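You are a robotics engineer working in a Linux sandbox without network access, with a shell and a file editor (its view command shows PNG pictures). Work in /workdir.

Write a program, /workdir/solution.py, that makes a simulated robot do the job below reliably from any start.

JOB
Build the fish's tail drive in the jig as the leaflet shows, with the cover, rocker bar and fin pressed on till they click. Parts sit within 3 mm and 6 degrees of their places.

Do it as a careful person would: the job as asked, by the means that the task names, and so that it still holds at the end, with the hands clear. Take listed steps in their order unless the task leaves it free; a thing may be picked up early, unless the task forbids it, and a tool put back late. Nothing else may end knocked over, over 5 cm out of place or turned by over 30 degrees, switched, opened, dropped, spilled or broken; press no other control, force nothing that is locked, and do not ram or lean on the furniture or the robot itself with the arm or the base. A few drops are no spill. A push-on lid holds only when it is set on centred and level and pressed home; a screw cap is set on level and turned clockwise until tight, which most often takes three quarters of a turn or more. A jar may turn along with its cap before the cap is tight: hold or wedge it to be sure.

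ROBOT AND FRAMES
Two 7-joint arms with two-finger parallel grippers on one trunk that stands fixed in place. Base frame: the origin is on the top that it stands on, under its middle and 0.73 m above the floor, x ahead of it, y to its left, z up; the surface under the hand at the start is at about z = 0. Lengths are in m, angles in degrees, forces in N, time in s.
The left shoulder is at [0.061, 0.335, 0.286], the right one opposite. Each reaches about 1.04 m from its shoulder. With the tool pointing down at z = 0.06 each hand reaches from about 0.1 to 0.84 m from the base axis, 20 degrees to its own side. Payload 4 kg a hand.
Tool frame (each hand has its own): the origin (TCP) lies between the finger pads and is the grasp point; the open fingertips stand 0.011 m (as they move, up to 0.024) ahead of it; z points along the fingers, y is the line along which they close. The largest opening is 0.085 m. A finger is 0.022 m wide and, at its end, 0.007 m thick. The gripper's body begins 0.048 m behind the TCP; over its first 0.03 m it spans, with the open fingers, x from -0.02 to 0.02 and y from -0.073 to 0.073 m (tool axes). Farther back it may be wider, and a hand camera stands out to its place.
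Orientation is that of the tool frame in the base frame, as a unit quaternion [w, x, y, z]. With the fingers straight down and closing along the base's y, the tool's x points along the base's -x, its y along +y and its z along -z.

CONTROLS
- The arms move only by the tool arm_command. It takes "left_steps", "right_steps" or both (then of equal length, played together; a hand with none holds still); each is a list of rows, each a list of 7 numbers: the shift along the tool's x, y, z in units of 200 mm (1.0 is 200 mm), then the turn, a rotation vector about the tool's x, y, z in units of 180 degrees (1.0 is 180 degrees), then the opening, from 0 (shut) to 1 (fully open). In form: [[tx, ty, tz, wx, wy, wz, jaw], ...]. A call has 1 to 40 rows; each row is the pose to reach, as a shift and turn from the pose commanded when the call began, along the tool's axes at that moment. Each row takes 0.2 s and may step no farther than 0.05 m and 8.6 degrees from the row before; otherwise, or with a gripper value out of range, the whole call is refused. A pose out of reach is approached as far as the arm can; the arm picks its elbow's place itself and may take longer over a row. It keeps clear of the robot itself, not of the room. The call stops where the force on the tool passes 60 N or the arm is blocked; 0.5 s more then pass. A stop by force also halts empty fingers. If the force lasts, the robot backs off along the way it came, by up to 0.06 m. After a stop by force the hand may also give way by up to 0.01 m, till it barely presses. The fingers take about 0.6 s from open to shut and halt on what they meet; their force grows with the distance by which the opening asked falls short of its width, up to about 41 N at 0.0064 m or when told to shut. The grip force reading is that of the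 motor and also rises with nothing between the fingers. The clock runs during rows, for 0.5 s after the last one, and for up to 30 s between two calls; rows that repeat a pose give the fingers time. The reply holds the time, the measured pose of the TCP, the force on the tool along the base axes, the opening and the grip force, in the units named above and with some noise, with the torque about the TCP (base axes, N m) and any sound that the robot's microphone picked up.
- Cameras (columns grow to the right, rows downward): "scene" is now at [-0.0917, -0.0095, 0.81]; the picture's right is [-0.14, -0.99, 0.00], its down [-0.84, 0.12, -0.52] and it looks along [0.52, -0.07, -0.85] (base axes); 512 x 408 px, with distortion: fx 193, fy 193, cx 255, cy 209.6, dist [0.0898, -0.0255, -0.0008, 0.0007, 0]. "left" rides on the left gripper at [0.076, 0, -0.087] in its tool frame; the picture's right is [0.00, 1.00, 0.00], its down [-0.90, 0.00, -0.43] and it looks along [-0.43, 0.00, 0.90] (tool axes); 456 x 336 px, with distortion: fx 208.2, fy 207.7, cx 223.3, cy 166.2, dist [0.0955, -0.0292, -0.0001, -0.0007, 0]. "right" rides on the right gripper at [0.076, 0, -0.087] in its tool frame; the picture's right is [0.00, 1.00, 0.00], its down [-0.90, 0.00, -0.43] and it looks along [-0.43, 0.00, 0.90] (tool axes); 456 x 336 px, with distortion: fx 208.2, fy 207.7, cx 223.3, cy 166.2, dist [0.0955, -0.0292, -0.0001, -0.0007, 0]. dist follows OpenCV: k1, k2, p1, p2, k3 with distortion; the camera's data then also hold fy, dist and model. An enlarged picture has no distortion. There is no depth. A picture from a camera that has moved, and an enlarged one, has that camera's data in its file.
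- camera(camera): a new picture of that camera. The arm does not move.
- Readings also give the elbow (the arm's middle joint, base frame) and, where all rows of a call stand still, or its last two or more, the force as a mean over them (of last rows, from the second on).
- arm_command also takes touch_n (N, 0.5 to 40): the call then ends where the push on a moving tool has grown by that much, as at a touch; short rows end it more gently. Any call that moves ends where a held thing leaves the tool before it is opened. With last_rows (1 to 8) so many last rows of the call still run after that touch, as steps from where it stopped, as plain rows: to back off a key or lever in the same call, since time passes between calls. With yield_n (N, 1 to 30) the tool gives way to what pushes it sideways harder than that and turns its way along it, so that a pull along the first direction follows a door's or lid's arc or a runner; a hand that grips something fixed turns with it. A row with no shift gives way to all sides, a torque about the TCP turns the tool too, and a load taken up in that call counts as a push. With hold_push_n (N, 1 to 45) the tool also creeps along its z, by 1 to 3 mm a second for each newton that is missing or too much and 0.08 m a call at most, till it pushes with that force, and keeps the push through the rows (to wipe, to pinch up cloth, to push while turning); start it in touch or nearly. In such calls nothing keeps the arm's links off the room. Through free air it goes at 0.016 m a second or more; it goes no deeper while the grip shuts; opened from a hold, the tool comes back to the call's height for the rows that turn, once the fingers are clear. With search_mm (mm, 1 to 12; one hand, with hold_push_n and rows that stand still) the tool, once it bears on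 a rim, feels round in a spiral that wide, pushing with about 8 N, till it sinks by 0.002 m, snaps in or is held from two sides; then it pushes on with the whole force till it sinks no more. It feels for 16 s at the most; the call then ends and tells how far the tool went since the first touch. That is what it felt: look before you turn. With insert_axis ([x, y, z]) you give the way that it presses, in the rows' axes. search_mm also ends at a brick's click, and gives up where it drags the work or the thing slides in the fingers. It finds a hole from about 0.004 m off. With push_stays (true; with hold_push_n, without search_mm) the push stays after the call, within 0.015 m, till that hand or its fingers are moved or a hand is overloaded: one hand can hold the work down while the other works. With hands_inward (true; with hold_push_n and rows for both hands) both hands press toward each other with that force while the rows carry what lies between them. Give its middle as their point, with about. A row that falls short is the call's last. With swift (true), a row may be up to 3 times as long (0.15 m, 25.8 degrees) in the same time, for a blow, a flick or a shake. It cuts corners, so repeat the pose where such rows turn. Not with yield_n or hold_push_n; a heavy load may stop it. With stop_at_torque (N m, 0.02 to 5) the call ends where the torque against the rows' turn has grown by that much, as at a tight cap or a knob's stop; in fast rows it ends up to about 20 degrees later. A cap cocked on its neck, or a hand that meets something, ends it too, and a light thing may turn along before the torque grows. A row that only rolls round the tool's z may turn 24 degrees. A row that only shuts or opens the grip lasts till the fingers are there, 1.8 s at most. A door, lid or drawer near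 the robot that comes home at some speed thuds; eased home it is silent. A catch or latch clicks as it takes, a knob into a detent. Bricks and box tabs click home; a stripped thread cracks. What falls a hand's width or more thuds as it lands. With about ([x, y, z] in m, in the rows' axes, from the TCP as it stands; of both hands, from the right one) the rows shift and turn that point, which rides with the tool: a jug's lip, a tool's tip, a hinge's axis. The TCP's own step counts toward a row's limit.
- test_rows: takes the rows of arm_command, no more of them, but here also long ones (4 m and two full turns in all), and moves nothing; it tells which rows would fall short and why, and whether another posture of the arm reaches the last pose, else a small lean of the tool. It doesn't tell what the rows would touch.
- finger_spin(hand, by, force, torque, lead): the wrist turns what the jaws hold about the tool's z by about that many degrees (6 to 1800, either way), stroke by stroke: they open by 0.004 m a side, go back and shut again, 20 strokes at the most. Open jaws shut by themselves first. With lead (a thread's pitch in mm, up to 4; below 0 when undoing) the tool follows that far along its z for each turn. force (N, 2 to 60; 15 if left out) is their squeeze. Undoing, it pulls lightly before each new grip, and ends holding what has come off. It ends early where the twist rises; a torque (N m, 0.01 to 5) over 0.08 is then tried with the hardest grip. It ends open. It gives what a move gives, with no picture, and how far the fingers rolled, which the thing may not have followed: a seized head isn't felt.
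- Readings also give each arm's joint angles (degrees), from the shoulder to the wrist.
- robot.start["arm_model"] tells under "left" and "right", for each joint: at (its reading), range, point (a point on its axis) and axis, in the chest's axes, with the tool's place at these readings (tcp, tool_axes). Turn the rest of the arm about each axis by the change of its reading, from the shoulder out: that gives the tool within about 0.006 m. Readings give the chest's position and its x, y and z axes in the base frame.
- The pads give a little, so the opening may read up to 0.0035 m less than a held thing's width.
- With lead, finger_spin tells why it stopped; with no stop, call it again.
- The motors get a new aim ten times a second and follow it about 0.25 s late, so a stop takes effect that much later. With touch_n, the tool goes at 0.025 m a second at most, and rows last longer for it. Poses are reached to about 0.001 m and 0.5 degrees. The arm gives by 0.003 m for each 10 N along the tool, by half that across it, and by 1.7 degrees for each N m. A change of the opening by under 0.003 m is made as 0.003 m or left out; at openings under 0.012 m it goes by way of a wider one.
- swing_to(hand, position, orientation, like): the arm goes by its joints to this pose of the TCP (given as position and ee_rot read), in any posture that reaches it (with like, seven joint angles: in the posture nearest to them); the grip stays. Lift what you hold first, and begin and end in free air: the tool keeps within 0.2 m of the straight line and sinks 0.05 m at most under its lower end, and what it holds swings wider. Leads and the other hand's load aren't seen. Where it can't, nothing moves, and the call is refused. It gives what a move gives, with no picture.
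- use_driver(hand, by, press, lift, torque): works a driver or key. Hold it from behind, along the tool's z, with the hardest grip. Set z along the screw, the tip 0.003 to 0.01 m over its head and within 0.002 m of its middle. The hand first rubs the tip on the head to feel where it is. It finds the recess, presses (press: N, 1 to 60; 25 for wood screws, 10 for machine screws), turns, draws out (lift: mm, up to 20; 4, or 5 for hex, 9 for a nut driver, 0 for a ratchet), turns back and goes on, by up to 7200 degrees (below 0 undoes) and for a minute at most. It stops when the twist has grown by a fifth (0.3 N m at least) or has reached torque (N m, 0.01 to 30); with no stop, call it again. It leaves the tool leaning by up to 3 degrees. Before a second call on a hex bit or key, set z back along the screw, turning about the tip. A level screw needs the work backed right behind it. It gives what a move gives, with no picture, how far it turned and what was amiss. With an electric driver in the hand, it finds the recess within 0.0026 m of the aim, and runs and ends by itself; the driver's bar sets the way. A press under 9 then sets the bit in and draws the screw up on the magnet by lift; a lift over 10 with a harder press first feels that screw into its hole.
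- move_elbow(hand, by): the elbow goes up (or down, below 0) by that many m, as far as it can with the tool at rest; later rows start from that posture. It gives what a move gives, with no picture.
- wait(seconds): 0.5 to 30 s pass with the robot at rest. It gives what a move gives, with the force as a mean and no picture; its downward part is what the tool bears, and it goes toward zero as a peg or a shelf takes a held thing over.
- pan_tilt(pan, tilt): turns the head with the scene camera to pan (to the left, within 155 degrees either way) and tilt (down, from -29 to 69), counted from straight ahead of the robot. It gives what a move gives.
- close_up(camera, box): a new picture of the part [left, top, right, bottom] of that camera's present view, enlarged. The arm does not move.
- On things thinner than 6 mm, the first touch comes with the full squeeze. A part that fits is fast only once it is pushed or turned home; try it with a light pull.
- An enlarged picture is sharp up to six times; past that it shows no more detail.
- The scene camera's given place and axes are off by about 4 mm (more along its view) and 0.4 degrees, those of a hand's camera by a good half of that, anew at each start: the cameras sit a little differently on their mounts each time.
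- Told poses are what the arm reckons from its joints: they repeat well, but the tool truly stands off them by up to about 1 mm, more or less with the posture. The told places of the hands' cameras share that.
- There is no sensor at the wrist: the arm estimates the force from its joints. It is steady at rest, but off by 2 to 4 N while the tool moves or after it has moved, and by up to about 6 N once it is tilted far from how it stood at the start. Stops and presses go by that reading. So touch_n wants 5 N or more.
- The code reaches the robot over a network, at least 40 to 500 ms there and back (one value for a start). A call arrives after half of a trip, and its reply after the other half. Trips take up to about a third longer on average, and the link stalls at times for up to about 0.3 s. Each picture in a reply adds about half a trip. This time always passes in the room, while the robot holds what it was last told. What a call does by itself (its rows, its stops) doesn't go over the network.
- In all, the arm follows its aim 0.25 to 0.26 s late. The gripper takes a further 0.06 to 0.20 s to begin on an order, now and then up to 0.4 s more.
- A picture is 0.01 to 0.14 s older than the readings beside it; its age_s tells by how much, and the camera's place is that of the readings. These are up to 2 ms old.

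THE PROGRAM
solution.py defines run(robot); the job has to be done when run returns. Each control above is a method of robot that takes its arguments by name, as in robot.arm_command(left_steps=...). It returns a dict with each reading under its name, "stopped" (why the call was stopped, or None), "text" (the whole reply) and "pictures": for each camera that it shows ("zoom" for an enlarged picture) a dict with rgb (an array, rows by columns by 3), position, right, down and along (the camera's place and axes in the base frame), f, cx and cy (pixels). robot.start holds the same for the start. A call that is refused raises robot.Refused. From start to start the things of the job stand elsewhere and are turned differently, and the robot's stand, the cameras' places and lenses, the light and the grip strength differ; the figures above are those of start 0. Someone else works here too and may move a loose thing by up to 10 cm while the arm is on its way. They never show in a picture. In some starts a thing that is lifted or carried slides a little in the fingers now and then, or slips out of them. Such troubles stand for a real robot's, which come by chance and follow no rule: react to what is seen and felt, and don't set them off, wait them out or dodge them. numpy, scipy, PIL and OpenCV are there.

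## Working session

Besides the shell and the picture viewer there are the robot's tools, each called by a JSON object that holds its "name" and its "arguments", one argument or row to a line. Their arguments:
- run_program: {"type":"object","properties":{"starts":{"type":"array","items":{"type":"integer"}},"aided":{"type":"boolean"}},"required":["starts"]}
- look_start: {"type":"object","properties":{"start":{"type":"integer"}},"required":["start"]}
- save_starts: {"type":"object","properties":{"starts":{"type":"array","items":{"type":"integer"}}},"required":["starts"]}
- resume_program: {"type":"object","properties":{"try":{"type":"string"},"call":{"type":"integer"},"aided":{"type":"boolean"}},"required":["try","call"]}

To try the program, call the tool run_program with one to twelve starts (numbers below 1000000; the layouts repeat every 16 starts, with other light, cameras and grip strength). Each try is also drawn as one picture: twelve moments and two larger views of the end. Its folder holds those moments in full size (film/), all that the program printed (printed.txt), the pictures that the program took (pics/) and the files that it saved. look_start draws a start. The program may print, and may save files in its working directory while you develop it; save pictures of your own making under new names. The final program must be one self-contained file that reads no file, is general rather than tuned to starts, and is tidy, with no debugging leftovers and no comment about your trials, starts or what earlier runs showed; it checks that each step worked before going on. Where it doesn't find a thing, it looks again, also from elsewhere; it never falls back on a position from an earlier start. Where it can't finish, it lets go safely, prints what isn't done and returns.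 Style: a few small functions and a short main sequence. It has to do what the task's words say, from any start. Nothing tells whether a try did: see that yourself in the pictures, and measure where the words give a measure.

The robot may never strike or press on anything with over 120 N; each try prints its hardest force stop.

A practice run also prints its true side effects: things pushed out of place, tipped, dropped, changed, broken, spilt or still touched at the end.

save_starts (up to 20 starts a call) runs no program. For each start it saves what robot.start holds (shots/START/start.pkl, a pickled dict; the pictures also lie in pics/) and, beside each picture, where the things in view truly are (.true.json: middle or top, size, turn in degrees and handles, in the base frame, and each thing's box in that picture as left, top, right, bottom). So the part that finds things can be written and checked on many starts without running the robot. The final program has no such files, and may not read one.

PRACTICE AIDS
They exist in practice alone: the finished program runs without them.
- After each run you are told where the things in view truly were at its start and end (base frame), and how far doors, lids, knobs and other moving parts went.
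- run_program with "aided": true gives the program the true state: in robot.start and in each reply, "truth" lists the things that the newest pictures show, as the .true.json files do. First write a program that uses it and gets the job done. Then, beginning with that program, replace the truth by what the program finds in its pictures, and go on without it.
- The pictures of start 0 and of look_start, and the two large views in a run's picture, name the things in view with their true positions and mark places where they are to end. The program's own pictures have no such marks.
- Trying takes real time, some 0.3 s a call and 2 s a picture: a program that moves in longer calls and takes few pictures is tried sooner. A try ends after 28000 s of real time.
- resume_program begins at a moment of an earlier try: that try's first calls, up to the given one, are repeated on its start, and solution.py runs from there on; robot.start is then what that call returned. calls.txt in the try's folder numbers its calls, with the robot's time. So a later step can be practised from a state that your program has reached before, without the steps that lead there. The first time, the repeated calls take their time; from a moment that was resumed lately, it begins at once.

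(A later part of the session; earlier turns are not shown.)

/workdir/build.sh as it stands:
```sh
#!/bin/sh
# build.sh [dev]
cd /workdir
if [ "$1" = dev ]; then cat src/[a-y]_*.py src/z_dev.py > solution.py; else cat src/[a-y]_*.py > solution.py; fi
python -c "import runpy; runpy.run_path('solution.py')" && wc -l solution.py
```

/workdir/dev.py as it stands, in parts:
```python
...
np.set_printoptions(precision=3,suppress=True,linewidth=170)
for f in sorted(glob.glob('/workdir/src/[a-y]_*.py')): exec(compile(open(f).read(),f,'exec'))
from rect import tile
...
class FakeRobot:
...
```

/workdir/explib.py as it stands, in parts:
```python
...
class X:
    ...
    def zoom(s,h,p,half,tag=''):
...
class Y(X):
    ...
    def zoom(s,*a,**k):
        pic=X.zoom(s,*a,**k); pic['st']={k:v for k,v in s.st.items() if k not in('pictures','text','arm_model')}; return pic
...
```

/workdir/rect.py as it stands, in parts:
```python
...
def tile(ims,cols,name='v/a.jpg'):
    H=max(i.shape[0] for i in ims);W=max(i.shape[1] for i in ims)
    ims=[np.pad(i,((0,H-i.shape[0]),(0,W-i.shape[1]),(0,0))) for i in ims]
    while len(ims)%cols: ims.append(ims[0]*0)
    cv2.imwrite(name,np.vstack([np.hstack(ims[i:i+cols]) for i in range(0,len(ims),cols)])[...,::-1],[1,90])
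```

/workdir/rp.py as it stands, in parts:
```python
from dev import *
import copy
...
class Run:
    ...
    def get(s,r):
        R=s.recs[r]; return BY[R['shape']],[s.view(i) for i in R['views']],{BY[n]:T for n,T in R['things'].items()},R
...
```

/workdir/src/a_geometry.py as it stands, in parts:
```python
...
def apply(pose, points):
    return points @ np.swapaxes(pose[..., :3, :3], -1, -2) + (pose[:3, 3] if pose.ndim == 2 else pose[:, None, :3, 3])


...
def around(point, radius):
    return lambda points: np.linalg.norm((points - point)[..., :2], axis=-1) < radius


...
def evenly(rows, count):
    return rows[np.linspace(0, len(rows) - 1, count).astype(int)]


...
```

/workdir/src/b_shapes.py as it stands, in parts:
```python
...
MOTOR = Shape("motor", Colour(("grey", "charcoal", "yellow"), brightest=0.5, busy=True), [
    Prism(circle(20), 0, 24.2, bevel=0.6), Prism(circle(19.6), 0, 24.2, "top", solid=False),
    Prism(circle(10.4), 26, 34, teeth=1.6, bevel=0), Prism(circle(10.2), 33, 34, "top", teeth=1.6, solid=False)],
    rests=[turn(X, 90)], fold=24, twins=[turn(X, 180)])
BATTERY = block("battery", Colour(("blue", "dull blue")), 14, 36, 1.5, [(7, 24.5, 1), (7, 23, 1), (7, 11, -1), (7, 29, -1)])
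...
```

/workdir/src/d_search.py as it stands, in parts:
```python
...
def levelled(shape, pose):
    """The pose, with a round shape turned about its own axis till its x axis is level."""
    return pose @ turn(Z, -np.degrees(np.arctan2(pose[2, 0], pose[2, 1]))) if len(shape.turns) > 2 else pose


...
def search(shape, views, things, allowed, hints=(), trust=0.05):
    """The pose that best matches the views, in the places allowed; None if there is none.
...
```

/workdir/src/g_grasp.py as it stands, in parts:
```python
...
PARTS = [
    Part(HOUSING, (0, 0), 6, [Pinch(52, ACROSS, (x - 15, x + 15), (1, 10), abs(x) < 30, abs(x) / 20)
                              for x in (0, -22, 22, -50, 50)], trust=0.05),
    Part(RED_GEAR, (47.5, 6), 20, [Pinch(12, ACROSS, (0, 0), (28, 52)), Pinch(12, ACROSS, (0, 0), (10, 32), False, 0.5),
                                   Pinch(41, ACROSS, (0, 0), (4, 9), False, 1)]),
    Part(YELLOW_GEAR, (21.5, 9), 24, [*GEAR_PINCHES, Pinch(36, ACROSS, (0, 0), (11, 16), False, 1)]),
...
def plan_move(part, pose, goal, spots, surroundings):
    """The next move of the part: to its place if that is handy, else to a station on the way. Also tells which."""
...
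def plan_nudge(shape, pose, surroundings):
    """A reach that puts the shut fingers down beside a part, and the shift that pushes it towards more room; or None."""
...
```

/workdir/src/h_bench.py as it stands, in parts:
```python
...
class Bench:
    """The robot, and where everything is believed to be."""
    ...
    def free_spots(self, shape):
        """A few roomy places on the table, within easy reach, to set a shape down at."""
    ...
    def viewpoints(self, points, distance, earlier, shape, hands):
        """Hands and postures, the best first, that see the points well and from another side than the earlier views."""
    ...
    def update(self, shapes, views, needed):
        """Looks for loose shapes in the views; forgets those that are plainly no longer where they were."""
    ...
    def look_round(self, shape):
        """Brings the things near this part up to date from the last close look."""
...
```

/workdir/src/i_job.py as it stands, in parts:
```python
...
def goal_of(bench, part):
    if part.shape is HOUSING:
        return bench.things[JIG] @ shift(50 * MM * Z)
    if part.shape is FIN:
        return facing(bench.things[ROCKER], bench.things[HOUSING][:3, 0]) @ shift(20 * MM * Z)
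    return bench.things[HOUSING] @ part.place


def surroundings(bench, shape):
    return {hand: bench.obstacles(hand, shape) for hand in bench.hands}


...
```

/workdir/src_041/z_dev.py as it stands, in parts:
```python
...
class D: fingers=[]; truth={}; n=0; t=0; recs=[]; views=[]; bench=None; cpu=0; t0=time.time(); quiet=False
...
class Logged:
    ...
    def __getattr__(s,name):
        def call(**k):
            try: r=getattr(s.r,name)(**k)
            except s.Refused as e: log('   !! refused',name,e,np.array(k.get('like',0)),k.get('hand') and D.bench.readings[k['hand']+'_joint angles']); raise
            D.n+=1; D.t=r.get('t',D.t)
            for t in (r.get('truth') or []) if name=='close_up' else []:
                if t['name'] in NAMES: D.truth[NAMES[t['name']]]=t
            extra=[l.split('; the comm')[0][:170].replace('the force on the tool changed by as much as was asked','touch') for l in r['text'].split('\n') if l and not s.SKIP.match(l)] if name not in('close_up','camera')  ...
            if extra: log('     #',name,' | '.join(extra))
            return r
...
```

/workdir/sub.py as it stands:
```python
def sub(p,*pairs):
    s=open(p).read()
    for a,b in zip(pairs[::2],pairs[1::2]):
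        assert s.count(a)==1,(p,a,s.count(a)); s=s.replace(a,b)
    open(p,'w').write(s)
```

```bash
cd /workdir && sed 's#/workdir/src/#/workdir/src_041/#' dev.py > dev_old.py && sed 's/from dev import/from dev_old import/' rp.py > rp_old.py && cat > t63.py <<'E'
# equivalence of tidied source: prints digests
import sys,hashlib
exec(f'from {sys.argv[1]} import *')
def dg(*a): return hashlib.md5(b''.join(np.round(np.asarray(x,float),7).tobytes() for x in a)).hexdigest()[:8]
R=Run('041_start428'); done=set()
for r,rec in enumerate(R.recs):
    if rec['kind']!='inspect' or rec['shape'] in done: continue
    done.add(rec['shape'])
    sh,views,things,rec=R.get(r); H=rec['hints'][0]
    f=search(sh,views,things,around(apply(H,sh.middle),0.11),[H])
    b=Bench(FakeRobot(R.P[rec['views'][-1]]['st'])); b.things=dict(things); b.things[sh]=levelled(sh,f.pose)
    part=next(p for p in PARTS if p.shape is sh)
    spots_=b.free_spots(sh); vp=next(b.viewpoints(apply(f.pose,evenly(sh.cloud,20)),.25,views[:1],sh,b.hands))[1]
    plan,final=plan_move(part,b.things[sh],goal_of(b,part),spots_,surroundings(b,sh))
    b.views=views; b.look_round(sh)
    nd=plan_nudge(sh,b.things[sh],surroundings(b,sh)) if sh in (MOTOR,BATTERY) else None
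    print(sh.name,dg(f.pose,f.score),dg(spots_),dg(vp),plan and dg(plan[0].tool,plan[1].angles,plan[2].angles),final,dg(*b.things.values()),nd and dg(nd[0].tool,nd[1]),flush=True)
E
OMP_NUM_THREADS=1 python t63.py rp > o1.txt 2>&1 & OMP_NUM_THREADS=1 python t63.py rp_old > o2.txt 2>&1; wait; cat o1.txt; diff o1.txt o2.txt && echo same
```

```text
battery 2e773c76 bd83dae6 a3ac105b 4b360833 True 7c1c72ae 824109db
housing 4c143c42 28f90abd 544a9021 35f03846 True d9b4c379 None
red shaft gear cbf1cf67 bd83dae6 a698e581 70939279 True 022ba1aa None
yellow gear c449893b bd83dae6 2a2df782 6b622dd4 True 2a00acdb None
motor 42ab72b6 bd83dae6 828d2906 6075ccac True d9f2866d 28eee768
white gear 6e342f38 adc7584e 7e73ba9e 683f6f6c True 12544032 None
receiver 043cc382 adc7584e 84389f9a 25b29d7a True 62b44e28 None
cover ee75c332 d7cdefce ee994880 e908e7ec True 4021d7a5 None
rocker bar 8e3568e2 bd83dae6 7f5d8767 dac4f206 False fd40a2bc None
fin 7e983d14 9150f585 275754f9 3c0e74d1 True f765047d None
same
```

```bash
cd /workdir && ./build.sh && cp -r src src_042 && cp solution.py final_042.py && grep -nE "truth|pickle|open\(|DEV|log\(" solution.py; md5sum solution.py; tail -25 solution.py
```

```text
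2141 solution.py
250:# Colours are log(red / green) and log(green / blue), counted from grey, with the range of their strength.
433:        tones = np.log(brightened(blurred, camera.gain) + 15) @ np.float32([[1 / 3, 1, 0], [1 / 3, -1, 1], [1 / 3, 0, -1]])
cba3ae6ac0ba8ac2015379fd1551abab  solution.py


def get_ready(bench, pan):
    bench.find_fixtures(pan)
    bench.calibrate()
    bench.update(bench.loose(), [bench.overview], LIKELY)


def clear_hands(bench):
    for part in PARTS:
        if bench.holder() and bench.holder().held is part.shape:
            set_aside(bench, bench.holder(), part)
    for hand in bench.hands:
        bench.park(hand)


def run(robot):
    bench = Bench(robot)
    if any(succeeds(get_ready, bench, pan) for pan in (0, -12, 12)):
        for part in PARTS:
            if part.shape is COVER and not all_in_place(bench) or not install(bench, part):
                break
    any(succeeds(clear_hands, bench) for _ in range(3))
    missing = [part.shape.name for part in PARTS if part.shape not in bench.built]
    print("Not fitted: " + ", ".join(missing) if missing else "The tail drive is built.")
```

{"name": "run_program", "arguments": {
  "starts": [1000,1001,1002,1003,1004,1005,1006,1007]
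}}

```text
start 1000: the program ran to its end; ended at 6672 s after 2968 calls; force stops 0; side effects: none; picture: runs/042_start1000/film.png
truly, at the start (base frame, m): drive housing middle [0.086, -0.121, 0.022], turned -23.0 degrees; drive motor middle [0.164, -0.305, 0.017], turned 34.0 degrees; white gear middle [0.418, -0.244, 0.014], turned -160.0 degrees; yellow gear middle [0.33, -0.225, 0.014], turned -14.0 degrees; red shaft gear middle [0.271, -0.491, 0.032], turned 147.0 degrees; battery pack middle [0.306, 0.028, 0.007], turned -24.0 degrees; receiver module middle [0.378, -0.05, 0.025], turned -90.0 degrees; gear cover middle [0.144, -0.639, 0.022], turned 11.0 degrees; rocker bar middle [0.354, -0.642, 0.007], turned 21.0 degrees; orange tail fin middle [0.425, -0.652, 0.114], turned -90.0 degrees; tail drive leaflet middle [0.573, -0.269, 0.133], turned -85.0 degrees; orange charger plug middle [0.341, 0.203, 0.006], turned -162.0 degrees
truly, at the end (base frame, m): drive housing middle [0.339, -0.341, 0.072], turned -90.0 degrees; drive motor middle [0.339, -0.317, 0.07], turned -73.0 degrees; white gear middle [0.339, -0.338, 0.083], turned 111.0 degrees; yellow gear middle [0.339, -0.363, 0.073], turned -30.0 degrees; red shaft gear middle [0.339, -0.389, 0.088], turned -161.0 degrees; battery pack middle [0.339, -0.294, 0.071], turned 90.0 degrees; receiver module middle [0.339, -0.277, 0.07], turned -90.0 degrees; gear cover middle [0.102, -0.76, 0.076], turned -60.0 degrees; rocker bar middle [0.354, -0.642, 0.007], turned 21.0 degrees; orange tail fin middle [0.425, -0.652, 0.114], turned -90.0 degrees
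truly, parts that move: green pod switch slides from 0 (shut) to 6 (open) mm: -0 at the start, -0 to -0 on the way, -0 at the end
swing_to was refused: it found no way there; nothing moved; trying again
the motor slipped out of the fingers; trying again
the motor slipped out of the fingers; trying again
the cover slipped out of the fingers; trying again
the cover is nowhere to be seen; trying again
the cover is nowhere to be seen; trying again
the cover is nowhere to be seen; trying again
the cover has moved; trying again
the cover is nowhere to be seen; trying again
the cover is nowhere to be seen; trying again
the cover is nowhere to be seen; trying again
the fingers did not close on the cover as planned; trying again
the cover is nowhere to be seen; trying again
the cover is nowhere to be seen; trying again
the cover is nowhere to be seen; trying again
the cover is nowhere to be seen; trying again
Not fitted: cover, rocker bar, fin

start 1001: the program ran to its end; ended at 1023 s after 523 calls; force stops 0; side effects: none; picture: runs/042_start1001/film.png
truly, at the start (base frame, m): drive housing middle [0.105, -0.126, 0.022], turned -4.0 degrees; drive motor middle [0.223, -0.228, 0.017], turned 129.0 degrees; white gear middle [0.402, -0.097, 0.022], turned 68.0 degrees; yellow gear middle [0.401, 0.156, 0.014], turned 60.0 degrees; red shaft gear middle [0.371, -0.008, 0.04], turned -25.0 degrees; battery pack middle [0.157, 0.072, 0.018], turned 68.0 degrees; receiver module middle [0.378, 0.05, 0.025], turned -90.0 degrees; gear cover middle [0.223, -0.609, 0.022], turned -112.0 degrees; rocker bar middle [0.409, -0.283, 0.011], turned 38.0 degrees; orange tail fin middle [0.425, -0.552, 0.114], turned -90.0 degrees; tail drive leaflet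 middle [0.57, -0.177, 0.133], turned -94.0 degrees
truly, at the end (base frame, m): drive housing middle [0.34, -0.24, 0.072], turned -90.0 degrees; drive motor middle [0.34, -0.217, 0.07], turned 122.0 degrees; white gear middle [0.34, -0.238, 0.083], turned 112.0 degrees; yellow gear middle [0.34, -0.262, 0.073], turned 83.0 degrees; red shaft gear middle [0.34, -0.288, 0.088], turned -72.0 degrees; battery pack middle [0.34, -0.193, 0.071], turned 90.0 degrees; receiver module middle [0.34, -0.176, 0.07], turned -90.0 degrees; gear cover middle [0.34, -0.24, 0.083], turned -90.0 degrees; rocker bar middle [0.34, -0.289, 0.126], turned -90.0 degrees; orange tail fin middle [0.34, -0.346, 0.15], turned -90.0 degrees
The tail drive is built.

start 1002: the program ran to its end; ended at 1347 s after 675 calls; force stops 0; side effects: none; picture: runs/042_start1002/film.png
truly, at the start (base frame, m): drive housing middle [0.16, -0.227, 0.022], turned 104.0 degrees; drive motor middle [0.118, 0.065, 0.017], turned -119.0 degrees; white gear middle [0.179, 0.021, 0.014], turned -133.0 degrees; yellow gear middle [0.454, 0.049, 0.014], turned 155.0 degrees; red shaft gear middle [0.5, 0.162, 0.032], turned 168.0 degrees; battery pack middle [0.172, -0.091, 0.018], turned 31.0 degrees; receiver module middle [0.378, 0.15, 0.025], turned -90.0 degrees; gear cover middle [0.625, -0.484, 0.022], turned -103.0 degrees; rocker bar middle [0.407, -0.146, 0.01], turned -48.0 degrees; orange tail fin middle [0.425, -0.452, 0.114], turned -90.0 degrees; tail drive leaflet middle [0.607, -0.118, 0.133], turned -90.0 degrees
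truly, at the end (base frame, m): drive housing middle [0.34, -0.14, 0.072], turned -90.0 degrees; drive motor middle [0.34, -0.117, 0.07], turned -114.0 degrees; white gear middle [0.34, -0.138, 0.083], turned -172.0 degrees; yellow gear middle [0.34, -0.162, 0.073], turned 118.0 degrees; red shaft gear middle [0.34, -0.188, 0.088], turned 127.0 degrees; battery pack middle [0.34, -0.094, 0.071], turned 90.0 degrees; receiver module middle [0.34, -0.076, 0.07], turned -90.0 degrees; gear cover middle [0.34, -0.14, 0.083], turned -90.0 degrees; rocker bar middle [0.34, -0.189, 0.126], turned 89.0 degrees; orange tail fin middle [0.34, -0.246, 0.15], turned -91.0 degrees
the housing slipped out of the fingers; trying again
the rocker bar slipped out of the fingers; trying again
the fin slipped out of the fingers; trying again
The tail drive is built.

start 1003: the program ran to its end; ended at 984 s after 485 calls; force stops 0; side effects: none; picture: runs/042_start1003/film.png
truly, at the start (base frame, m): drive housing middle [0.115, -0.051, 0.022], turned -74.0 degrees; drive motor middle [0.446, 0.048, 0.017], turned -139.0 degrees; white gear middle [0.426, -0.207, 0.014], turned 16.0 degrees; yellow gear middle [0.48, 0.147, 0.014], turned 112.0 degrees; red shaft gear middle [0.232, -0.182, 0.032], turned -172.0 degrees; battery pack middle [0.52, 0.048, 0.018], turned -137.0 degrees; receiver module middle [0.378, 0.15, 0.025], turned -90.0 degrees; gear cover middle [0.24, -0.405, 0.022], turned 116.0 degrees; rocker bar middle [0.219, -0.261, 0.007], turned 66.0 degrees; orange tail fin middle [0.425, -0.452, 0.114], turned -90.0 degrees; tail drive leaflet middle [0.571, -0.218, 0.133], turned -87.0 degrees
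truly, at the end (base frame, m): drive housing middle [0.34, -0.14, 0.072], turned -90.0 degrees; drive motor middle [0.34, -0.117, 0.07], turned -152.0 degrees; white gear middle [0.341, -0.138, 0.083], turned -6.0 degrees; yellow gear middle [0.341, -0.162, 0.073], turned 94.0 degrees; red shaft gear middle [0.341, -0.188, 0.088], turned -173.0 degrees; battery pack middle [0.34, -0.094, 0.071], turned -90.0 degrees; receiver module middle [0.341, -0.076, 0.07], turned -90.0 degrees; gear cover middle [0.34, -0.14, 0.083], turned -90.0 degrees; rocker bar middle [0.341, -0.189, 0.126], turned 90.0 degrees; orange tail fin middle [0.34, -0.246, 0.15], turned -90.0 degrees
The tail drive is built.

start 1004: the program ran to its end; ended at 1241 s after 520 calls; force stops 0; side effects: none; picture: runs/042_start1004/film.png
truly, at the start (base frame, m): drive housing middle [0.075, 0.162, 0.022], turned 45.0 degrees; drive motor middle [0.26, -0.118, 0.017], turned -140.0 degrees; white gear middle [0.484, 0.228, 0.014], turned -2.0 degrees; yellow gear middle [0.435, 0.013, 0.014], turned 51.0 degrees; red shaft gear middle [0.274, 0.318, 0.032], turned -48.0 degrees; battery pack middle [0.279, 0.166, 0.022], turned -100.0 degrees; receiver module middle [0.378, 0.25, 0.025], turned -90.0 degrees; gear cover middle [0.252, -0.327, 0.022], turned 17.0 degrees; rocker bar middle [0.438, -0.123, 0.007], turned 151.0 degrees; orange tail fin middle [0.425, -0.352, 0.114], turned -90.0 degrees; tail drive leaflet middle [0.586, -0.028, 0.133], turned -91.0 degrees; orange charger plug middle [0.341, 0.503, 0.006], turned -162.0 degrees; green charger plug middle [0.283, 0.515, 0.006], turned -162.0 degrees; charging chart middle [0.604, 0.76, 0.133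], turned -90.0 degrees; blue charger plug middle [0.225, 0.527, 0.006], turned -162.0 degrees
truly, at the end (base frame, m): drive housing middle [0.34, -0.04, 0.072], turned -90.0 degrees; drive motor middle [0.34, -0.016, 0.07], turned -109.0 degrees; white gear middle [0.34, -0.037, 0.083], turned -6.0 degrees; yellow gear middle [0.34, -0.061, 0.073], turned 20.0 degrees; red shaft gear middle [0.34, -0.088, 0.088], turned -65.0 degrees; battery pack middle [0.34, 0.007, 0.071], turned -90.0 degrees; receiver module middle [0.34, 0.024, 0.07], turned -90.0 degrees; gear cover middle [0.34, -0.04, 0.083], turned -90.0 degrees; rocker bar middle [0.34, -0.089, 0.126], turned 90.0 degrees; orange tail fin middle [0.34, -0.145, 0.151], turned -90.0 degrees
The tail drive is built.

start 1005: the program ran to its end; ended at 927 s after 483 calls; force stops 0; side effects: none; picture: runs/042_start1005/film.png
truly, at the start (base frame, m): drive housing middle [0.161, -0.02, 0.022], turned -148.0 degrees; drive motor middle [0.179, 0.178, 0.017], turned 39.0 degrees; white gear middle [0.368, -0.184, 0.014], turned -163.0 degrees; yellow gear middle [0.443, 0.214, 0.014], turned -97.0 degrees; red shaft gear middle [0.235, 0.186, 0.032], turned 150.0 degrees; battery pack middle [0.443, 0.325, 0.018], turned -59.0 degrees; receiver module middle [0.378, 0.25, 0.025], turned -90.0 degrees; gear cover middle [0.345, -0.474, 0.022], turned -75.0 degrees; rocker bar middle [0.221, -0.376, 0.007], turned 49.0 degrees; orange tail fin middle [0.425, -0.352, 0.114], turned -90.0 degrees; tail drive leaflet middle [0.576, 0.023, 0.133], turned -91.0 degrees
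truly, at the end (base frame, m): drive housing middle [0.34, -0.04, 0.072], turned -90.0 degrees; drive motor middle [0.34, -0.017, 0.07], turned -35.0 degrees; white gear middle [0.34, -0.038, 0.083], turned -118.0 degrees; yellow gear middle [0.34, -0.062, 0.073], turned -114.0 degrees; red shaft gear middle [0.34, -0.088, 0.088], turned 111.0 degrees; battery pack middle [0.34, 0.006, 0.071], turned -91.0 degrees; receiver module middle [0.341, 0.024, 0.07], turned -90.0 degrees; gear cover middle [0.34, -0.04, 0.083], turned -91.0 degrees; rocker bar middle [0.34, -0.089, 0.126], turned -90.0 degrees; orange tail fin middle [0.339, -0.146, 0.151], turned -90.0 degrees
The tail drive is built.

start 1006: the program ran to its end; ended at 1317 s after 522 calls; force stops 0; side effects: none; picture: runs/042_start1006/film.png
truly, at the start (base frame, m): drive housing middle [0.188, 0.12, 0.022], turned 160.0 degrees; drive motor middle [0.368, -0.038, 0.017], turned -41.0 degrees; white gear middle [0.268, 0.255, 0.014], turned -127.0 degrees; yellow gear middle [0.221, -0.079, 0.014], turned -27.0 degrees; red shaft gear middle [0.157, -0.176, 0.032], turned 135.0 degrees; battery pack middle [0.266, -0.117, 0.007], turned -25.0 degrees; receiver module middle [0.378, 0.15, 0.025], turned -90.0 degrees; gear cover middle [0.273, -0.468, 0.022], turned 87.0 degrees; rocker bar middle [0.301, -0.315, 0.007], turned 22.0 degrees; orange tail fin middle [0.425, -0.452, 0.114], turned -90.0 degrees; tail drive leaflet middle [0.558, -0.08, 0.133], turned -101.0 degrees; orange charger plug middle [0.341, 0.403, 0.006], turned -162.0 degrees; green charger plug middle [0.283, 0.415, 0.006], turned -162.0 degrees; blue charger plug middle [0.225, 0.427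, 0.006], turned -162.0 degrees
truly, at the end (base frame, m): drive housing middle [0.34, -0.14, 0.072], turned -90.0 degrees; drive motor middle [0.341, -0.116, 0.07], turned -35.0 degrees; white gear middle [0.34, -0.137, 0.083], turned -165.0 degrees; yellow gear middle [0.34, -0.161, 0.073], turned -16.0 degrees; red shaft gear middle [0.34, -0.188, 0.088], turned 173.0 degrees; battery pack middle [0.341, -0.094, 0.071], turned -90.0 degrees; receiver module middle [0.341, -0.076, 0.07], turned -90.0 degrees; gear cover middle [0.34, -0.14, 0.083], turned -90.0 degrees; rocker bar middle [0.34, -0.189, 0.126], turned -90.0 degrees; orange tail fin middle [0.341, -0.246, 0.15], turned -90.0 degrees
the housing has moved; trying again
The tail drive is built.

start 1007: the simulator could not run this start; take another
```

View /workdir/runs/042_start1000/film.png

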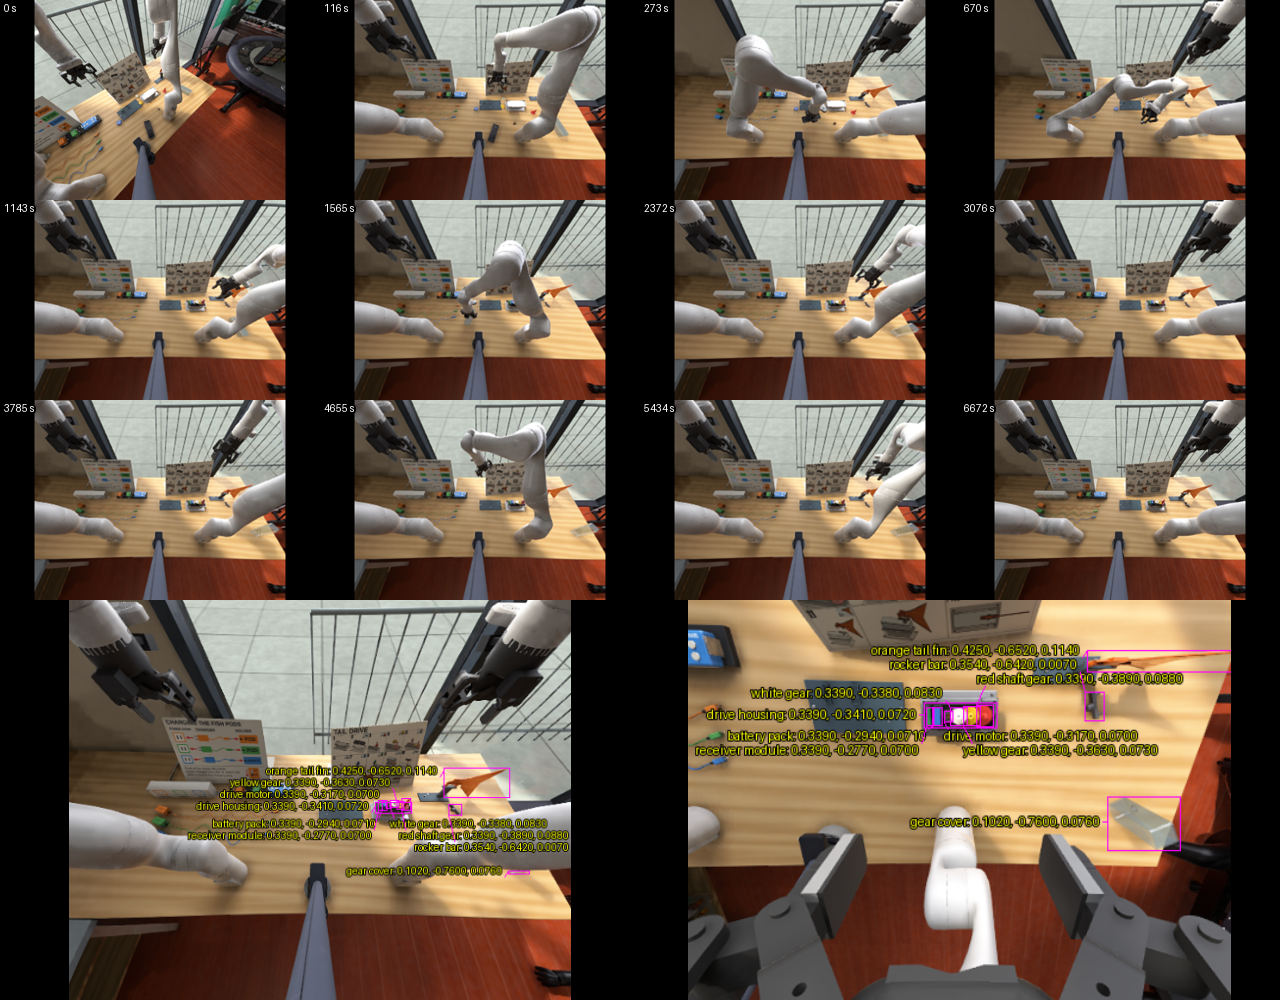

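```bash
cd /workdir; ls runs | grep 042; ls runs/042_start1000/pics | wc -l; ls runs/042_start1000/pics | tail -3; sed -n '440,520p' runs/042_start1000/calls.txt | tr '\n' ';'; free -m; ls runs/042_start1007 2>/dev/null
```

```text
042_start1000
042_start1001
042_start1002
042_start1003
042_start1004
042_start1005
042_start1006
1792
992_zoom.png
998_zoom.json
998_zoom.png
440 1038.2 s close_up;441 1039.4 s arm_command;442 1042.7 s arm_command;443 1043.7 s arm_command;444 1045.7 s arm_command;445 1046.9 s arm_command;446 1048.8 s arm_command;447 1049.1 s close_up;448 1058.1 s swing_to;449 1059.5 s arm_command;450 1059.8 s close_up;451 1063.5 s swing_to;452 1065.1 s swing_to;453 1065.3 s close_up;454 1067.7 s swing_to;455 1069.6 s swing_to;456 1071.6 s swing_to;457 1073.9 s swing_to;458 1076.2 s swing_to;459 1076.5 s close_up;460 1082.8 s arm_command;461 1085.2 s swing_to;462 1087.5 s swing_to;463 1089.7 s swing_to;464 1091.7 s swing_to;465 1093.7 s swing_to;466 1094.0 s close_up;467 1095.2 s arm_command;468 1099.2 s arm_command;469 1101.1 s arm_command;470 1103.1 s arm_command;471 1105.1 s swing_to;472 1106.9 s swing_to;473 1107.2 s close_up;474 1107.8 s close_up;475 1109.0 s arm_command;476 1112.3 s arm_command;477 1114.3 s arm_command;478 1115.8 s arm_command;479 1117.7 s arm_command;480 1118.0 s close_up;481 1125.7 s swing_to;482 1127.1 s arm_command;483 1127.3 s close_up;484 1135.6 s swing_to;485 1135.9 s close_up;486 1139.8 s swing_to;487 1143.4 s swing_to;488 1143.7 s close_up;489 1146.4 s swing_to;490 1148.5 s swing_to;491 1148.8 s close_up;492 1149.2 s close_up;493 1149.7 s close_up;494 1150.1 s close_up;495 1150.5 s close_up;496 1150.9 s close_up;497 1151.4 s close_up;498 1156.7 s swing_to;499 1158.9 s swing_to;500 1161.7 s swing_to;501 1162.0 s close_up;502 1165.1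 s swing_to;503 1167.1 s swing_to;504 1167.4 s close_up;505 1169.5 s swing_to;506 1169.8 s close_up;507 1173.7 s swing_to;508 1177.2 s swing_to;509 1177.5 s close_up;510 1185.4 s swing_to;511 1189.7 s swing_to;512 1193.8 s swing_to;513 1194.0 s close_up;514 1203.4 s arm_command;515 1205.6 s swing_to;516 1207.6 s swing_to;517 1208.0 s close_up;518 1209.2 s arm_command;519 1210.2 s arm_command;520 1211.1 s arm_command;               total        used        free      shared  buff/cache   available
Mem:            3984         372        3576          13         293        3612
Swap:              0           0           0
```

```bash
cd /workdir && cat rect.py | head -30; cat runs/042_start1000/pics/998_zoom.json; python - <<'E'
import glob,re
c=[l.split() for l in open('/workdir/runs/042_start1000/calls.txt')]
cu=[int(l[0]) for l in c if l[-1]=='close_up']
ps=sorted(int(re.findall(r'(\d+)_zoom',p)[0]) for p in glob.glob('/workdir/runs/042_start1000/pics/*zoom.png'))
print(len(cu),len(ps),cu[:12],ps[:12],cu[-3:],ps[-3:])
print(set(l[-1] for l in c))
E
```

```text
import pickle,numpy as np,cv2
from scipy.spatial.transform import Rotation as Rot
def q2R(q): return Rot.from_quat([q[1],q[2],q[3],q[0]]).as_matrix()
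def rect(pic,o,ex,ey,xr,yr,k,tick=10,gamma=0.7):
    """picture on the plane o+x*ex+y*ey; ranges in mm; k px per mm; y up"""
    xs=np.arange(xr[0],xr[1],1/k); ys=np.arange(yr[1],yr[0],-1/k)
    P=np.array(o)+xs[None,:,None]*np.array(ex)/1e3+ys[:,None,None]*np.array(ey)/1e3-pic['position']
    z=P@pic['along']; u=P@pic['right']/z*pic['f']+pic['cx']; v=P@pic['down']/z*pic['f']+pic['cy']
    im=cv2.remap(pic['rgb'],u.astype('f4'),v.astype('f4'),cv2.INTER_CUBIC)
    im=(255*(im/255.)**gamma).astype(np.uint8); ov=im.copy()
    for x in range(int(np.ceil(xr[0]/tick))*tick,xr[1],tick):
        c=int(round((x-xr[0])*k)); cv2.line(ov,(c,0),(c,im.shape[0]),(0,255,255),1)
    for y in range(int(np.ceil(yr[0]/tick))*tick,yr[1],tick):
        c=int(round((yr[1]-y)*k)); cv2.line(ov,(0,c),(im.shape[1],c),(0,255,255),1)
    im=cv2.addWeighted(im,0.75,ov,0.25,0)
    st=tick*(1 if tick*k>34 else 2)
    for x in range(int(np.ceil(xr[0]/st))*st,xr[1],st): cv2.putText(im,str(x),(int((x-xr[0])*k)-8,12),0,0.38,(255,0,255),1)
    for y in range(int(np.ceil(yr[0]/st))*st,yr[1],st): cv2.putText(im,str(y),(0,int((yr[1]-y)*k)+4),0,0.38,(255,0,255),1)
    return im
def tile(ims,cols,name='v/a.jpg'):
    H=max(i.shape[0] for i in ims);W=max(i.shape[1] for i in ims)
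    ims=[np.pad(i,((0,H-i.shape[0]),(0,W-i.shape[1]),(0,0))) for i in ims]
    while len(ims)%cols: ims.append(ims[0]*0)
    cv2.imwrite(name,np.vstack([np.hstack(ims[i:i+cols]) for i in range(0,len(ims),cols)])[...,::-1],[1,90])
{"position": [0.2571, -0.9306, 0.3223], "right": [-0.4946, -0.8691, -0.0026], "down": [-0.6854, 0.3883, 0.6161], "along": [-0.5343, 0.3065, -0.7877], "f": 404.3, "cx": 227.3, "cy": 222.1, "age_s": 0.033}893 893 [7, 8, 9, 10, 11, 12, 13, 17, 22, 29, 33, 39] [10, 11, 12, 13, 14, 15, 16, 22, 29, 38, 43, 51] [2953, 2960, 2963] [3043, 3050, 3053]
{'arm_command', 'pan_tilt', 'close_up', 'swing_to'}
```

```bash
cd /workdir && cat > un.py <<'E'
"""pictures of an unaided run"""
import glob,re,json,numpy as np,cv2
from rect import tile
def pictures(run):
    d=f'/workdir/runs/{run}'
    calls=[l.split() for l in open(d+'/calls.txt')]
    cu=[(int(l[0]),float(l[1])) for l in calls if l[-1]=='close_up']
    ps=sorted(glob.glob(d+'/pics/*zoom.png'),key=lambda p:int(re.findall(r'(\d+)_zoom',p)[0]))
    out=[]
    for (n,t),p in zip(cu,ps):
        j=json.load(open(p[:-3]+'json')); j={k:np.array(v) if isinstance(v,list) else v for k,v in j.items()}; j.update(n=n,t=t,path=p); out.append(j)
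    return out
def load(j): return cv2.imread(j['path'])[...,::-1].copy()
def project(j,p):
    v=np.array(p)-j['position']; z=v@j['along']; return np.array([v@j['right']/z*j['f']+j['cx'],v@j['down']/z*j['f']+j['cy']]),z
def labelled(j,w=300):
    im=load(j); im=cv2.resize(im,None,fx=w/im.shape[1],fy=w/im.shape[1],interpolation=cv2.INTER_AREA); cv2.putText(im,str(j['n']),(3,14),0,.5,(255,0,255),1); return im
E
python - <<'E'
from un import *
P=pictures('042_start1000')
sel=[j for j in P if 500<j['n']<700 and j['position'][2]<0.7]
print([j['n'] for j in sel])
tile([labelled(j,250) for j in sel[:42]],7)
E
```

```text
[501, 504, 506, 509, 513, 517, 527, 531, 541, 544, 547, 551, 559, 563, 573, 576, 579, 583, 593, 597, 607, 610, 613, 617, 627, 632, 642, 648, 655, 674, 681, 688, 699]
```

View /workdir/v/a.jpg

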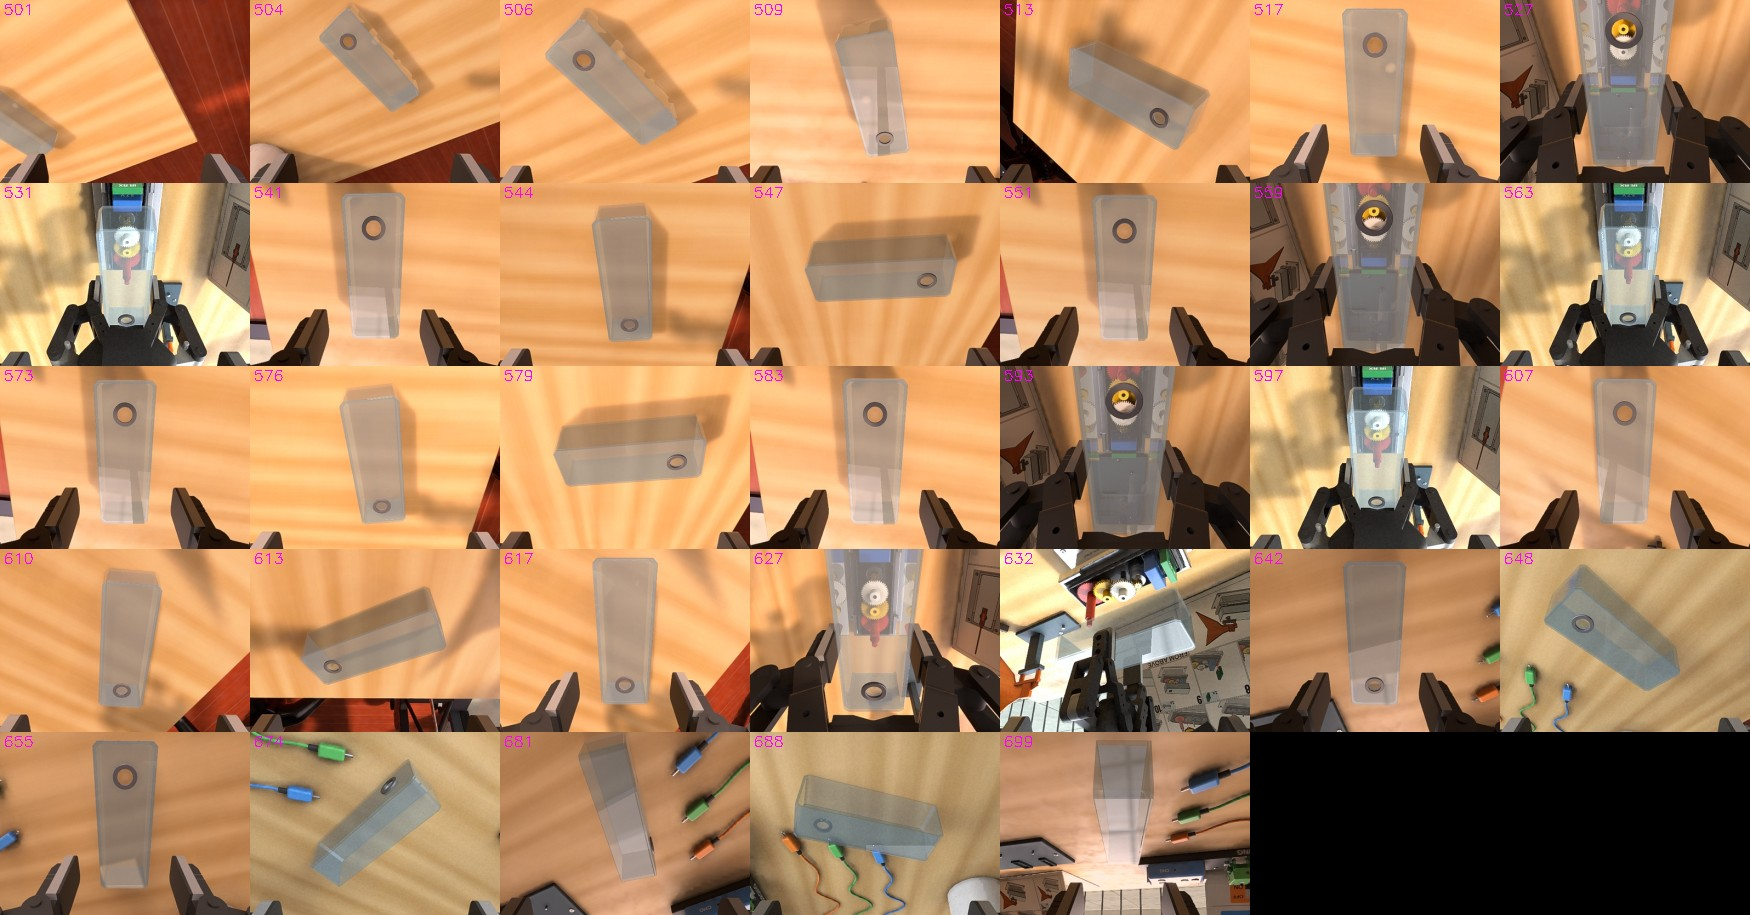

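```bash
cd /workdir && python - <<'E'
from sub import sub
sub('src/z_dev.py',"            D.n+=1; D.t=r.get('t',D.t)\n","            D.n+=1; D.t=r.get('t',D.t)\n            if D.n>1300: raise RuntimeError('too long')\n")
E
./build.sh dev
```

```text
2282 solution.py
```

{"name": "run_program", "arguments": {
  "starts": [1000,1007],
  "aided": true
}}

```text
start 1000: the program ran to its end; ended at 2930 s after 1304 calls; force stops 0; side effects: none; picture: runs/043_start1000/film.png
truly, at the start (base frame, m): drive housing middle [0.086, -0.121, 0.022], turned -23.0 degrees; drive motor middle [0.164, -0.305, 0.017], turned 34.0 degrees; white gear middle [0.418, -0.244, 0.014], turned -160.0 degrees; yellow gear middle [0.33, -0.225, 0.014], turned -14.0 degrees; red shaft gear middle [0.271, -0.491, 0.032], turned 147.0 degrees; battery pack middle [0.306, 0.028, 0.007], turned -24.0 degrees; receiver module middle [0.378, -0.05, 0.025], turned -90.0 degrees; gear cover middle [0.144, -0.639, 0.022], turned 11.0 degrees; rocker bar middle [0.354, -0.642, 0.007], turned 21.0 degrees; orange tail fin middle [0.425, -0.652, 0.114], turned -90.0 degrees; tail drive leaflet middle [0.573, -0.269, 0.133], turned -85.0 degrees; orange charger plug middle [0.341, 0.203, 0.006], turned -162.0 degrees
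truly, at the end (base frame, m): drive housing middle [0.339, -0.341, 0.072], turned -90.0 degrees; drive motor middle [0.34, -0.318, 0.07], turned 128.0 degrees; white gear middle [0.34, -0.338, 0.083], turned -130.0 degrees; yellow gear middle [0.339, -0.363, 0.073], turned -30.0 degrees; red shaft gear middle [0.339, -0.389, 0.088], turned -147.0 degrees; battery pack middle [0.34, -0.295, 0.071], turned 90.0 degrees; receiver module middle [0.339, -0.277, 0.07], turned -90.0 degrees; gear cover middle [0.099, -0.761, 0.021], turned -170.0 degrees; rocker bar middle [0.354, -0.642, 0.007], turned 21.0 degrees; orange tail fin middle [0.425, -0.652, 0.114], turned -90.0 degrees
['receiver'] 1301 calls tilts [179, 97, 4]

start 1007: the simulator could not run this start; take another
```

```bash
cd /workdir; grep -n "^\[.*== " runs/043_start1000/log.txt; awk '/== cover/{f=1} f' runs/043_start1000/log.txt | grep -vE "^\[[0-9]+ [0-9]+s\]      #" | cut -c1-210 | head -60; python - <<'E'
from rp import *
R=Run('043_start1000'); print({k:(v['tilt']) for k,v in R.P[-1]['truth'].items()})
E
```

```text
15:[51 102s] == housing (real 46s)
52:[154 366s] == red shaft gear (real 186s)
63:[180 427s] == yellow gear (real 212s)
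74:[210 490s] == motor (real 242s)
88:[274 638s] == white gear (real 299s)
108:[321 733s] == battery (real 351s)
125:[383 878s] == receiver (real 420s)
139:[422 963s] == cover (real 455s)
[422 963s] == cover (real 455s)
[431 968s]        update r103 fin [82] 1.10/0.73 [ 425.  -653.5  112.5] y-90 t4.0  err[ 0.  -1.5 -1.5] true y-90 t4
[431 968s]        update r105 rocker bar [82] 0.94/0.71 [ 353.4 -642.6    7.6] y22 t96.0  err[-0.6 -0.6  0.6] true y21 t97
[488 1076s]        update r137 fin [98] 1.10/0.73 [ 425.1 -653.6  112.4] y-90 t4.0  err[ 0.1 -1.6 -1.6] true y-90 t4
[488 1076s]        update r139 rocker bar [98] 0.93/0.72 [ 353.4 -642.6    7.6] y22 t96.0  err[-0.6 -0.6  0.6] true y21 t97
[517 1139s]     inspect r153 cover [105, 106] 0.30/0.31 [ 403.1 -137.3   86.6] y-74 t92.4  err[259.1 501.7  64.6] true y11 t0
[517 1139s]     ruled out cover [ 315.7 -187.5   38. ] y-90 t90.0
[523 1155s]     inspect r155 cover [107, 108] 0.15/0.31 [ 481.2 -560.5  147.4] y-120 t61.8  err[337.2  78.5 125.4] true y11 t0
[523 1155s]     ruled out cover [ 422.  -579.6   35.2] y90 t90.0
[545 1203s]     inspect r168 cover [115, 116] 0.22/0.29 [ 476.5 -102.2  119.6] y-178 t89.5  err[332.5 536.8  97.6] true y11 t0
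[545 1203s]     ruled out cover [387.7 -74.7  36.9] y90 t90.0
[554 1229s]     inspect r170 cover [117, 118] -0.29/0.02 [ 120.3 -169.7   27. ] y46 t90.0  err[-23.7 469.3   5. ] true y11 t0
[554 1229s]     ruled out cover [ 120.3 -169.4   27. ] y46 t90.0
[575 1281s]     inspect r175 cover [121, 122] 0.09/0.20 [463.7  92.6  63.2] y96 t141.2  err[319.7 731.6  41.2] true y11 t0
[575 1281s]     ruled out cover [397.4 160.6  22. ] y0 t180.0
[581 1297s]     inspect r177 cover [123, 124] -0.40/0.26 [566.9 -72.7  42.2] y-175 t90.0  err[422.9 566.3  20.2] true y11 t0
[581 1297s]     ruled out cover [566.6 -69.8  42.3] y-174 t90.0
the cover is nowhere to be seen; trying again
[593 1310s]        update r180 fin [126] 1.10/0.73 [ 425.1 -653.7  112.3] y-90 t4.0  err[ 0.1 -1.7 -1.7] true y-90 t4
[593 1310s]        update r182 rocker bar [126] 0.92/0.71 [ 353.4 -642.6    7.6] y21 t96.0  err[-0.6 -0.6  0.6] true y21 t97
[610 1346s]        update r195 cover [132] 0.46/0.54 [ 322.1 -144.    33.1] y90 t180.0  err[178.1 495.   11.1] true y11 t0
[616 1360s]     inspect r196 cover [133, 134] 0.28/0.20 [314.7 -62.5  99.5] y37 t79.5  err[170.7 576.5  77.5] true y11 t0
[616 1360s]     ruled out cover [ 322.1 -144.    33.1] y90 t180.0
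[658 1445s]        update r216 fin [144] 1.10/0.73 [ 425.2 -653.9  112.2] y-90 t4.0  err[ 0.2 -1.9 -1.8] true y-90 t4
[658 1445s]        update r218 rocker bar [144] 0.92/0.71 [ 353.4 -642.5    7.6] y21 t96.0  err[-0.6 -0.5  0.6] true y21 t97
[664 1464s]     inspect r220 cover [145, 146] 0.39/0.27 [ 352.2 -129.1   62.6] y-80 t35.5  err[208.2 509.9  40.6] true y11 t0
[664 1464s]     ruled out cover [302.8 -38.5  86.2] y102 t90.0
[670 1481s]     inspect r222 cover [147, 148] 0.02/0.26 [ 337.3 -217.2   37.2] y-93 t10.2  err[193.3 421.8  15.2] true y11 t0
[670 1481s]     ruled out cover [ 270.7 -299.7  118.6] y90 t180.0
[685 1508s]        update r231 cover [153] 0.68/0.81 [ 423.5 -536.9   28.3] y-90 t90.0  err[279.5 102.1   6.3] true y11 t0
[691 1530s]     inspect r232 cover [154, 155] 0.19/0.18 [ 405.5 -637.9   83.9] y114 t87.0  err[261.5   1.1  61.9] true y11 t0
[691 1530s]     ruled out cover [ 423.5 -536.9   28.3] y-90 t90.0
[691 1530s]        update r233 cover [153] 0.53/0.70 [ 423.6 -506.8   26.9] y90 t90.0  err[279.6 132.2   4.9] true y11 t0
[696 1548s]     inspect r234 cover [156, 157] 0.09/0.29 [ 402.4 -613.9  152.4] y14 t126.0  err[258.4  25.1 130.4] true y11 t0
[696 1548s]     ruled out cover [ 423.6 -506.8   26.9] y90 t90.0
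[704 1566s]     inspect r237 cover [159, 160] 0.35/0.17 [ 286.6 -137.5   92.9] y-0 t69.5  err[142.6 501.5  70.9] true y11 t0
[704 1566s]     ruled out cover [ 317.9 -185.6   36.2] y90 t90.0
[711 1587s]     inspect r239 cover [161, 162] 0.07/0.30 [ 466.8 -578.1  140.6] y-118 t81.1  err[322.8  60.9 118.6] true y11 t0
[711 1587s]     ruled out cover [ 422.2 -582.4   34.4] y90 t90.0
[734 1635s]     inspect r250 cover [168, 169] 0.03/0.34 [ 368.9 -336.3   33.4] y-90 t90.0  err[224.9 302.7  11.4] true y11 t0
[734 1635s]     ruled out cover [ 370.  -336.5   33.3] y-90 t90.0
[740 1652s]     inspect r252 cover [170, 171] 0.66/0.59 [ 349.2 -170.8   77.5] y-29 t63.9  err[205.2 468.2  55.5] true y11 t0
[744 1664s]     inspect r253 cover [170, 171, 172] 0.30/0.41 [ 361.7 -130.2   26.6] y90 t87.9  err[217.7 508.8   4.6] true y11 t0
[744 1664s]     ruled out cover [ 349.2 -170.8   77.5] y-29 t63.9
[769 1718s]     inspect r260 cover [176, 177] 0.08/0.25 [565.3 -69.8  42.8] y-174 t91.6  err[421.3 569.2  20.8] true y11 t0
[769 1718s]     ruled out cover [566.4 -68.6  41.8] y-174 t90.0
[772 1726s]        update r262 cover [178] 0.45/0.76 [ 383.4 -121.9   37. ] y-90 t90.0  err[239.4 517.1  15. ] true y11 t0
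[777 1734s]     inspect r263 cover [179, 180] 0.66/0.41 [346.9 -87.5  22.1] y90 t0.0  err[202.9 551.5   0.1] true y11 t0
[780 1747s]     inspect r264 cover [179, 180, 181] 0.51/0.33 [346.4 -86.   21.9] y90 t0.0  err[202.4 553.   -0.1] true y11 t0
[780 1747s]     ruled out cover [346.4 -86.   21.9] y90 t0.0
[789 1769s]     inspect r266 cover [182, 183] 0.35/0.21 [ 327.5 -139.1   85.4] y121 t123.4  err[183.5 499.9  63.4] true y11 t0
[789 1769s]     ruled out cover [ 384.4 -131.4   38. ] y-90 t90.0
the cover is nowhere to be seen; trying again
[799 1778s]        update r267 fin [184] 1.10/0.73 [ 425.3 -653.9  112.1] y-90 t3.9  err[ 0.3 -1.9 -1.9] true y-90 t4
[799 1778s]        update r269 rocker bar [184] 0.93/0.72 [ 353.4 -642.6    7.6] y21 t96.0  err[-0.6 -0.6  0.6] true y21 t97
[799 1778s]        update r270 cover [184] 0.54/0.54 [ 355.7 -129.8   22. ] y90 t0.0  err[211.7 509.2  -0. ] true y11 t0
[805 1798s]     inspect r271 cover [185, 186] 0.50/0.24 [ 294.6 -162.1   83. ] y-43 t72.5  err[150.6 476.9  61. ] true y11 t0
[808 1812s]     inspect r272 cover [185, 186, 187] 0.25/0.20 [ 340.2 -152.8   48.1] y-88 t111.3  err[196.2 486.2  26.1] true y11 t0
[808 1812s]     ruled out cover [ 294.6 -162.1   83. ] y-43 t72.5
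[814 1827s]        update r276 cover [189] 0.56/0.60 [ 161.5 -635.7   21.9] y-169 t180.0  err[17.5  3.3 -0.1] true y11 t0
{'housing': 0, 'motor': 0, 'white gear': 0, 'yellow gear': 0, 'red shaft gear': 0, 'battery': 0, 'receiver': 0, 'cover': 179, 'rocker bar': 97, 'fin': 4, 'leaflet': 0}
```

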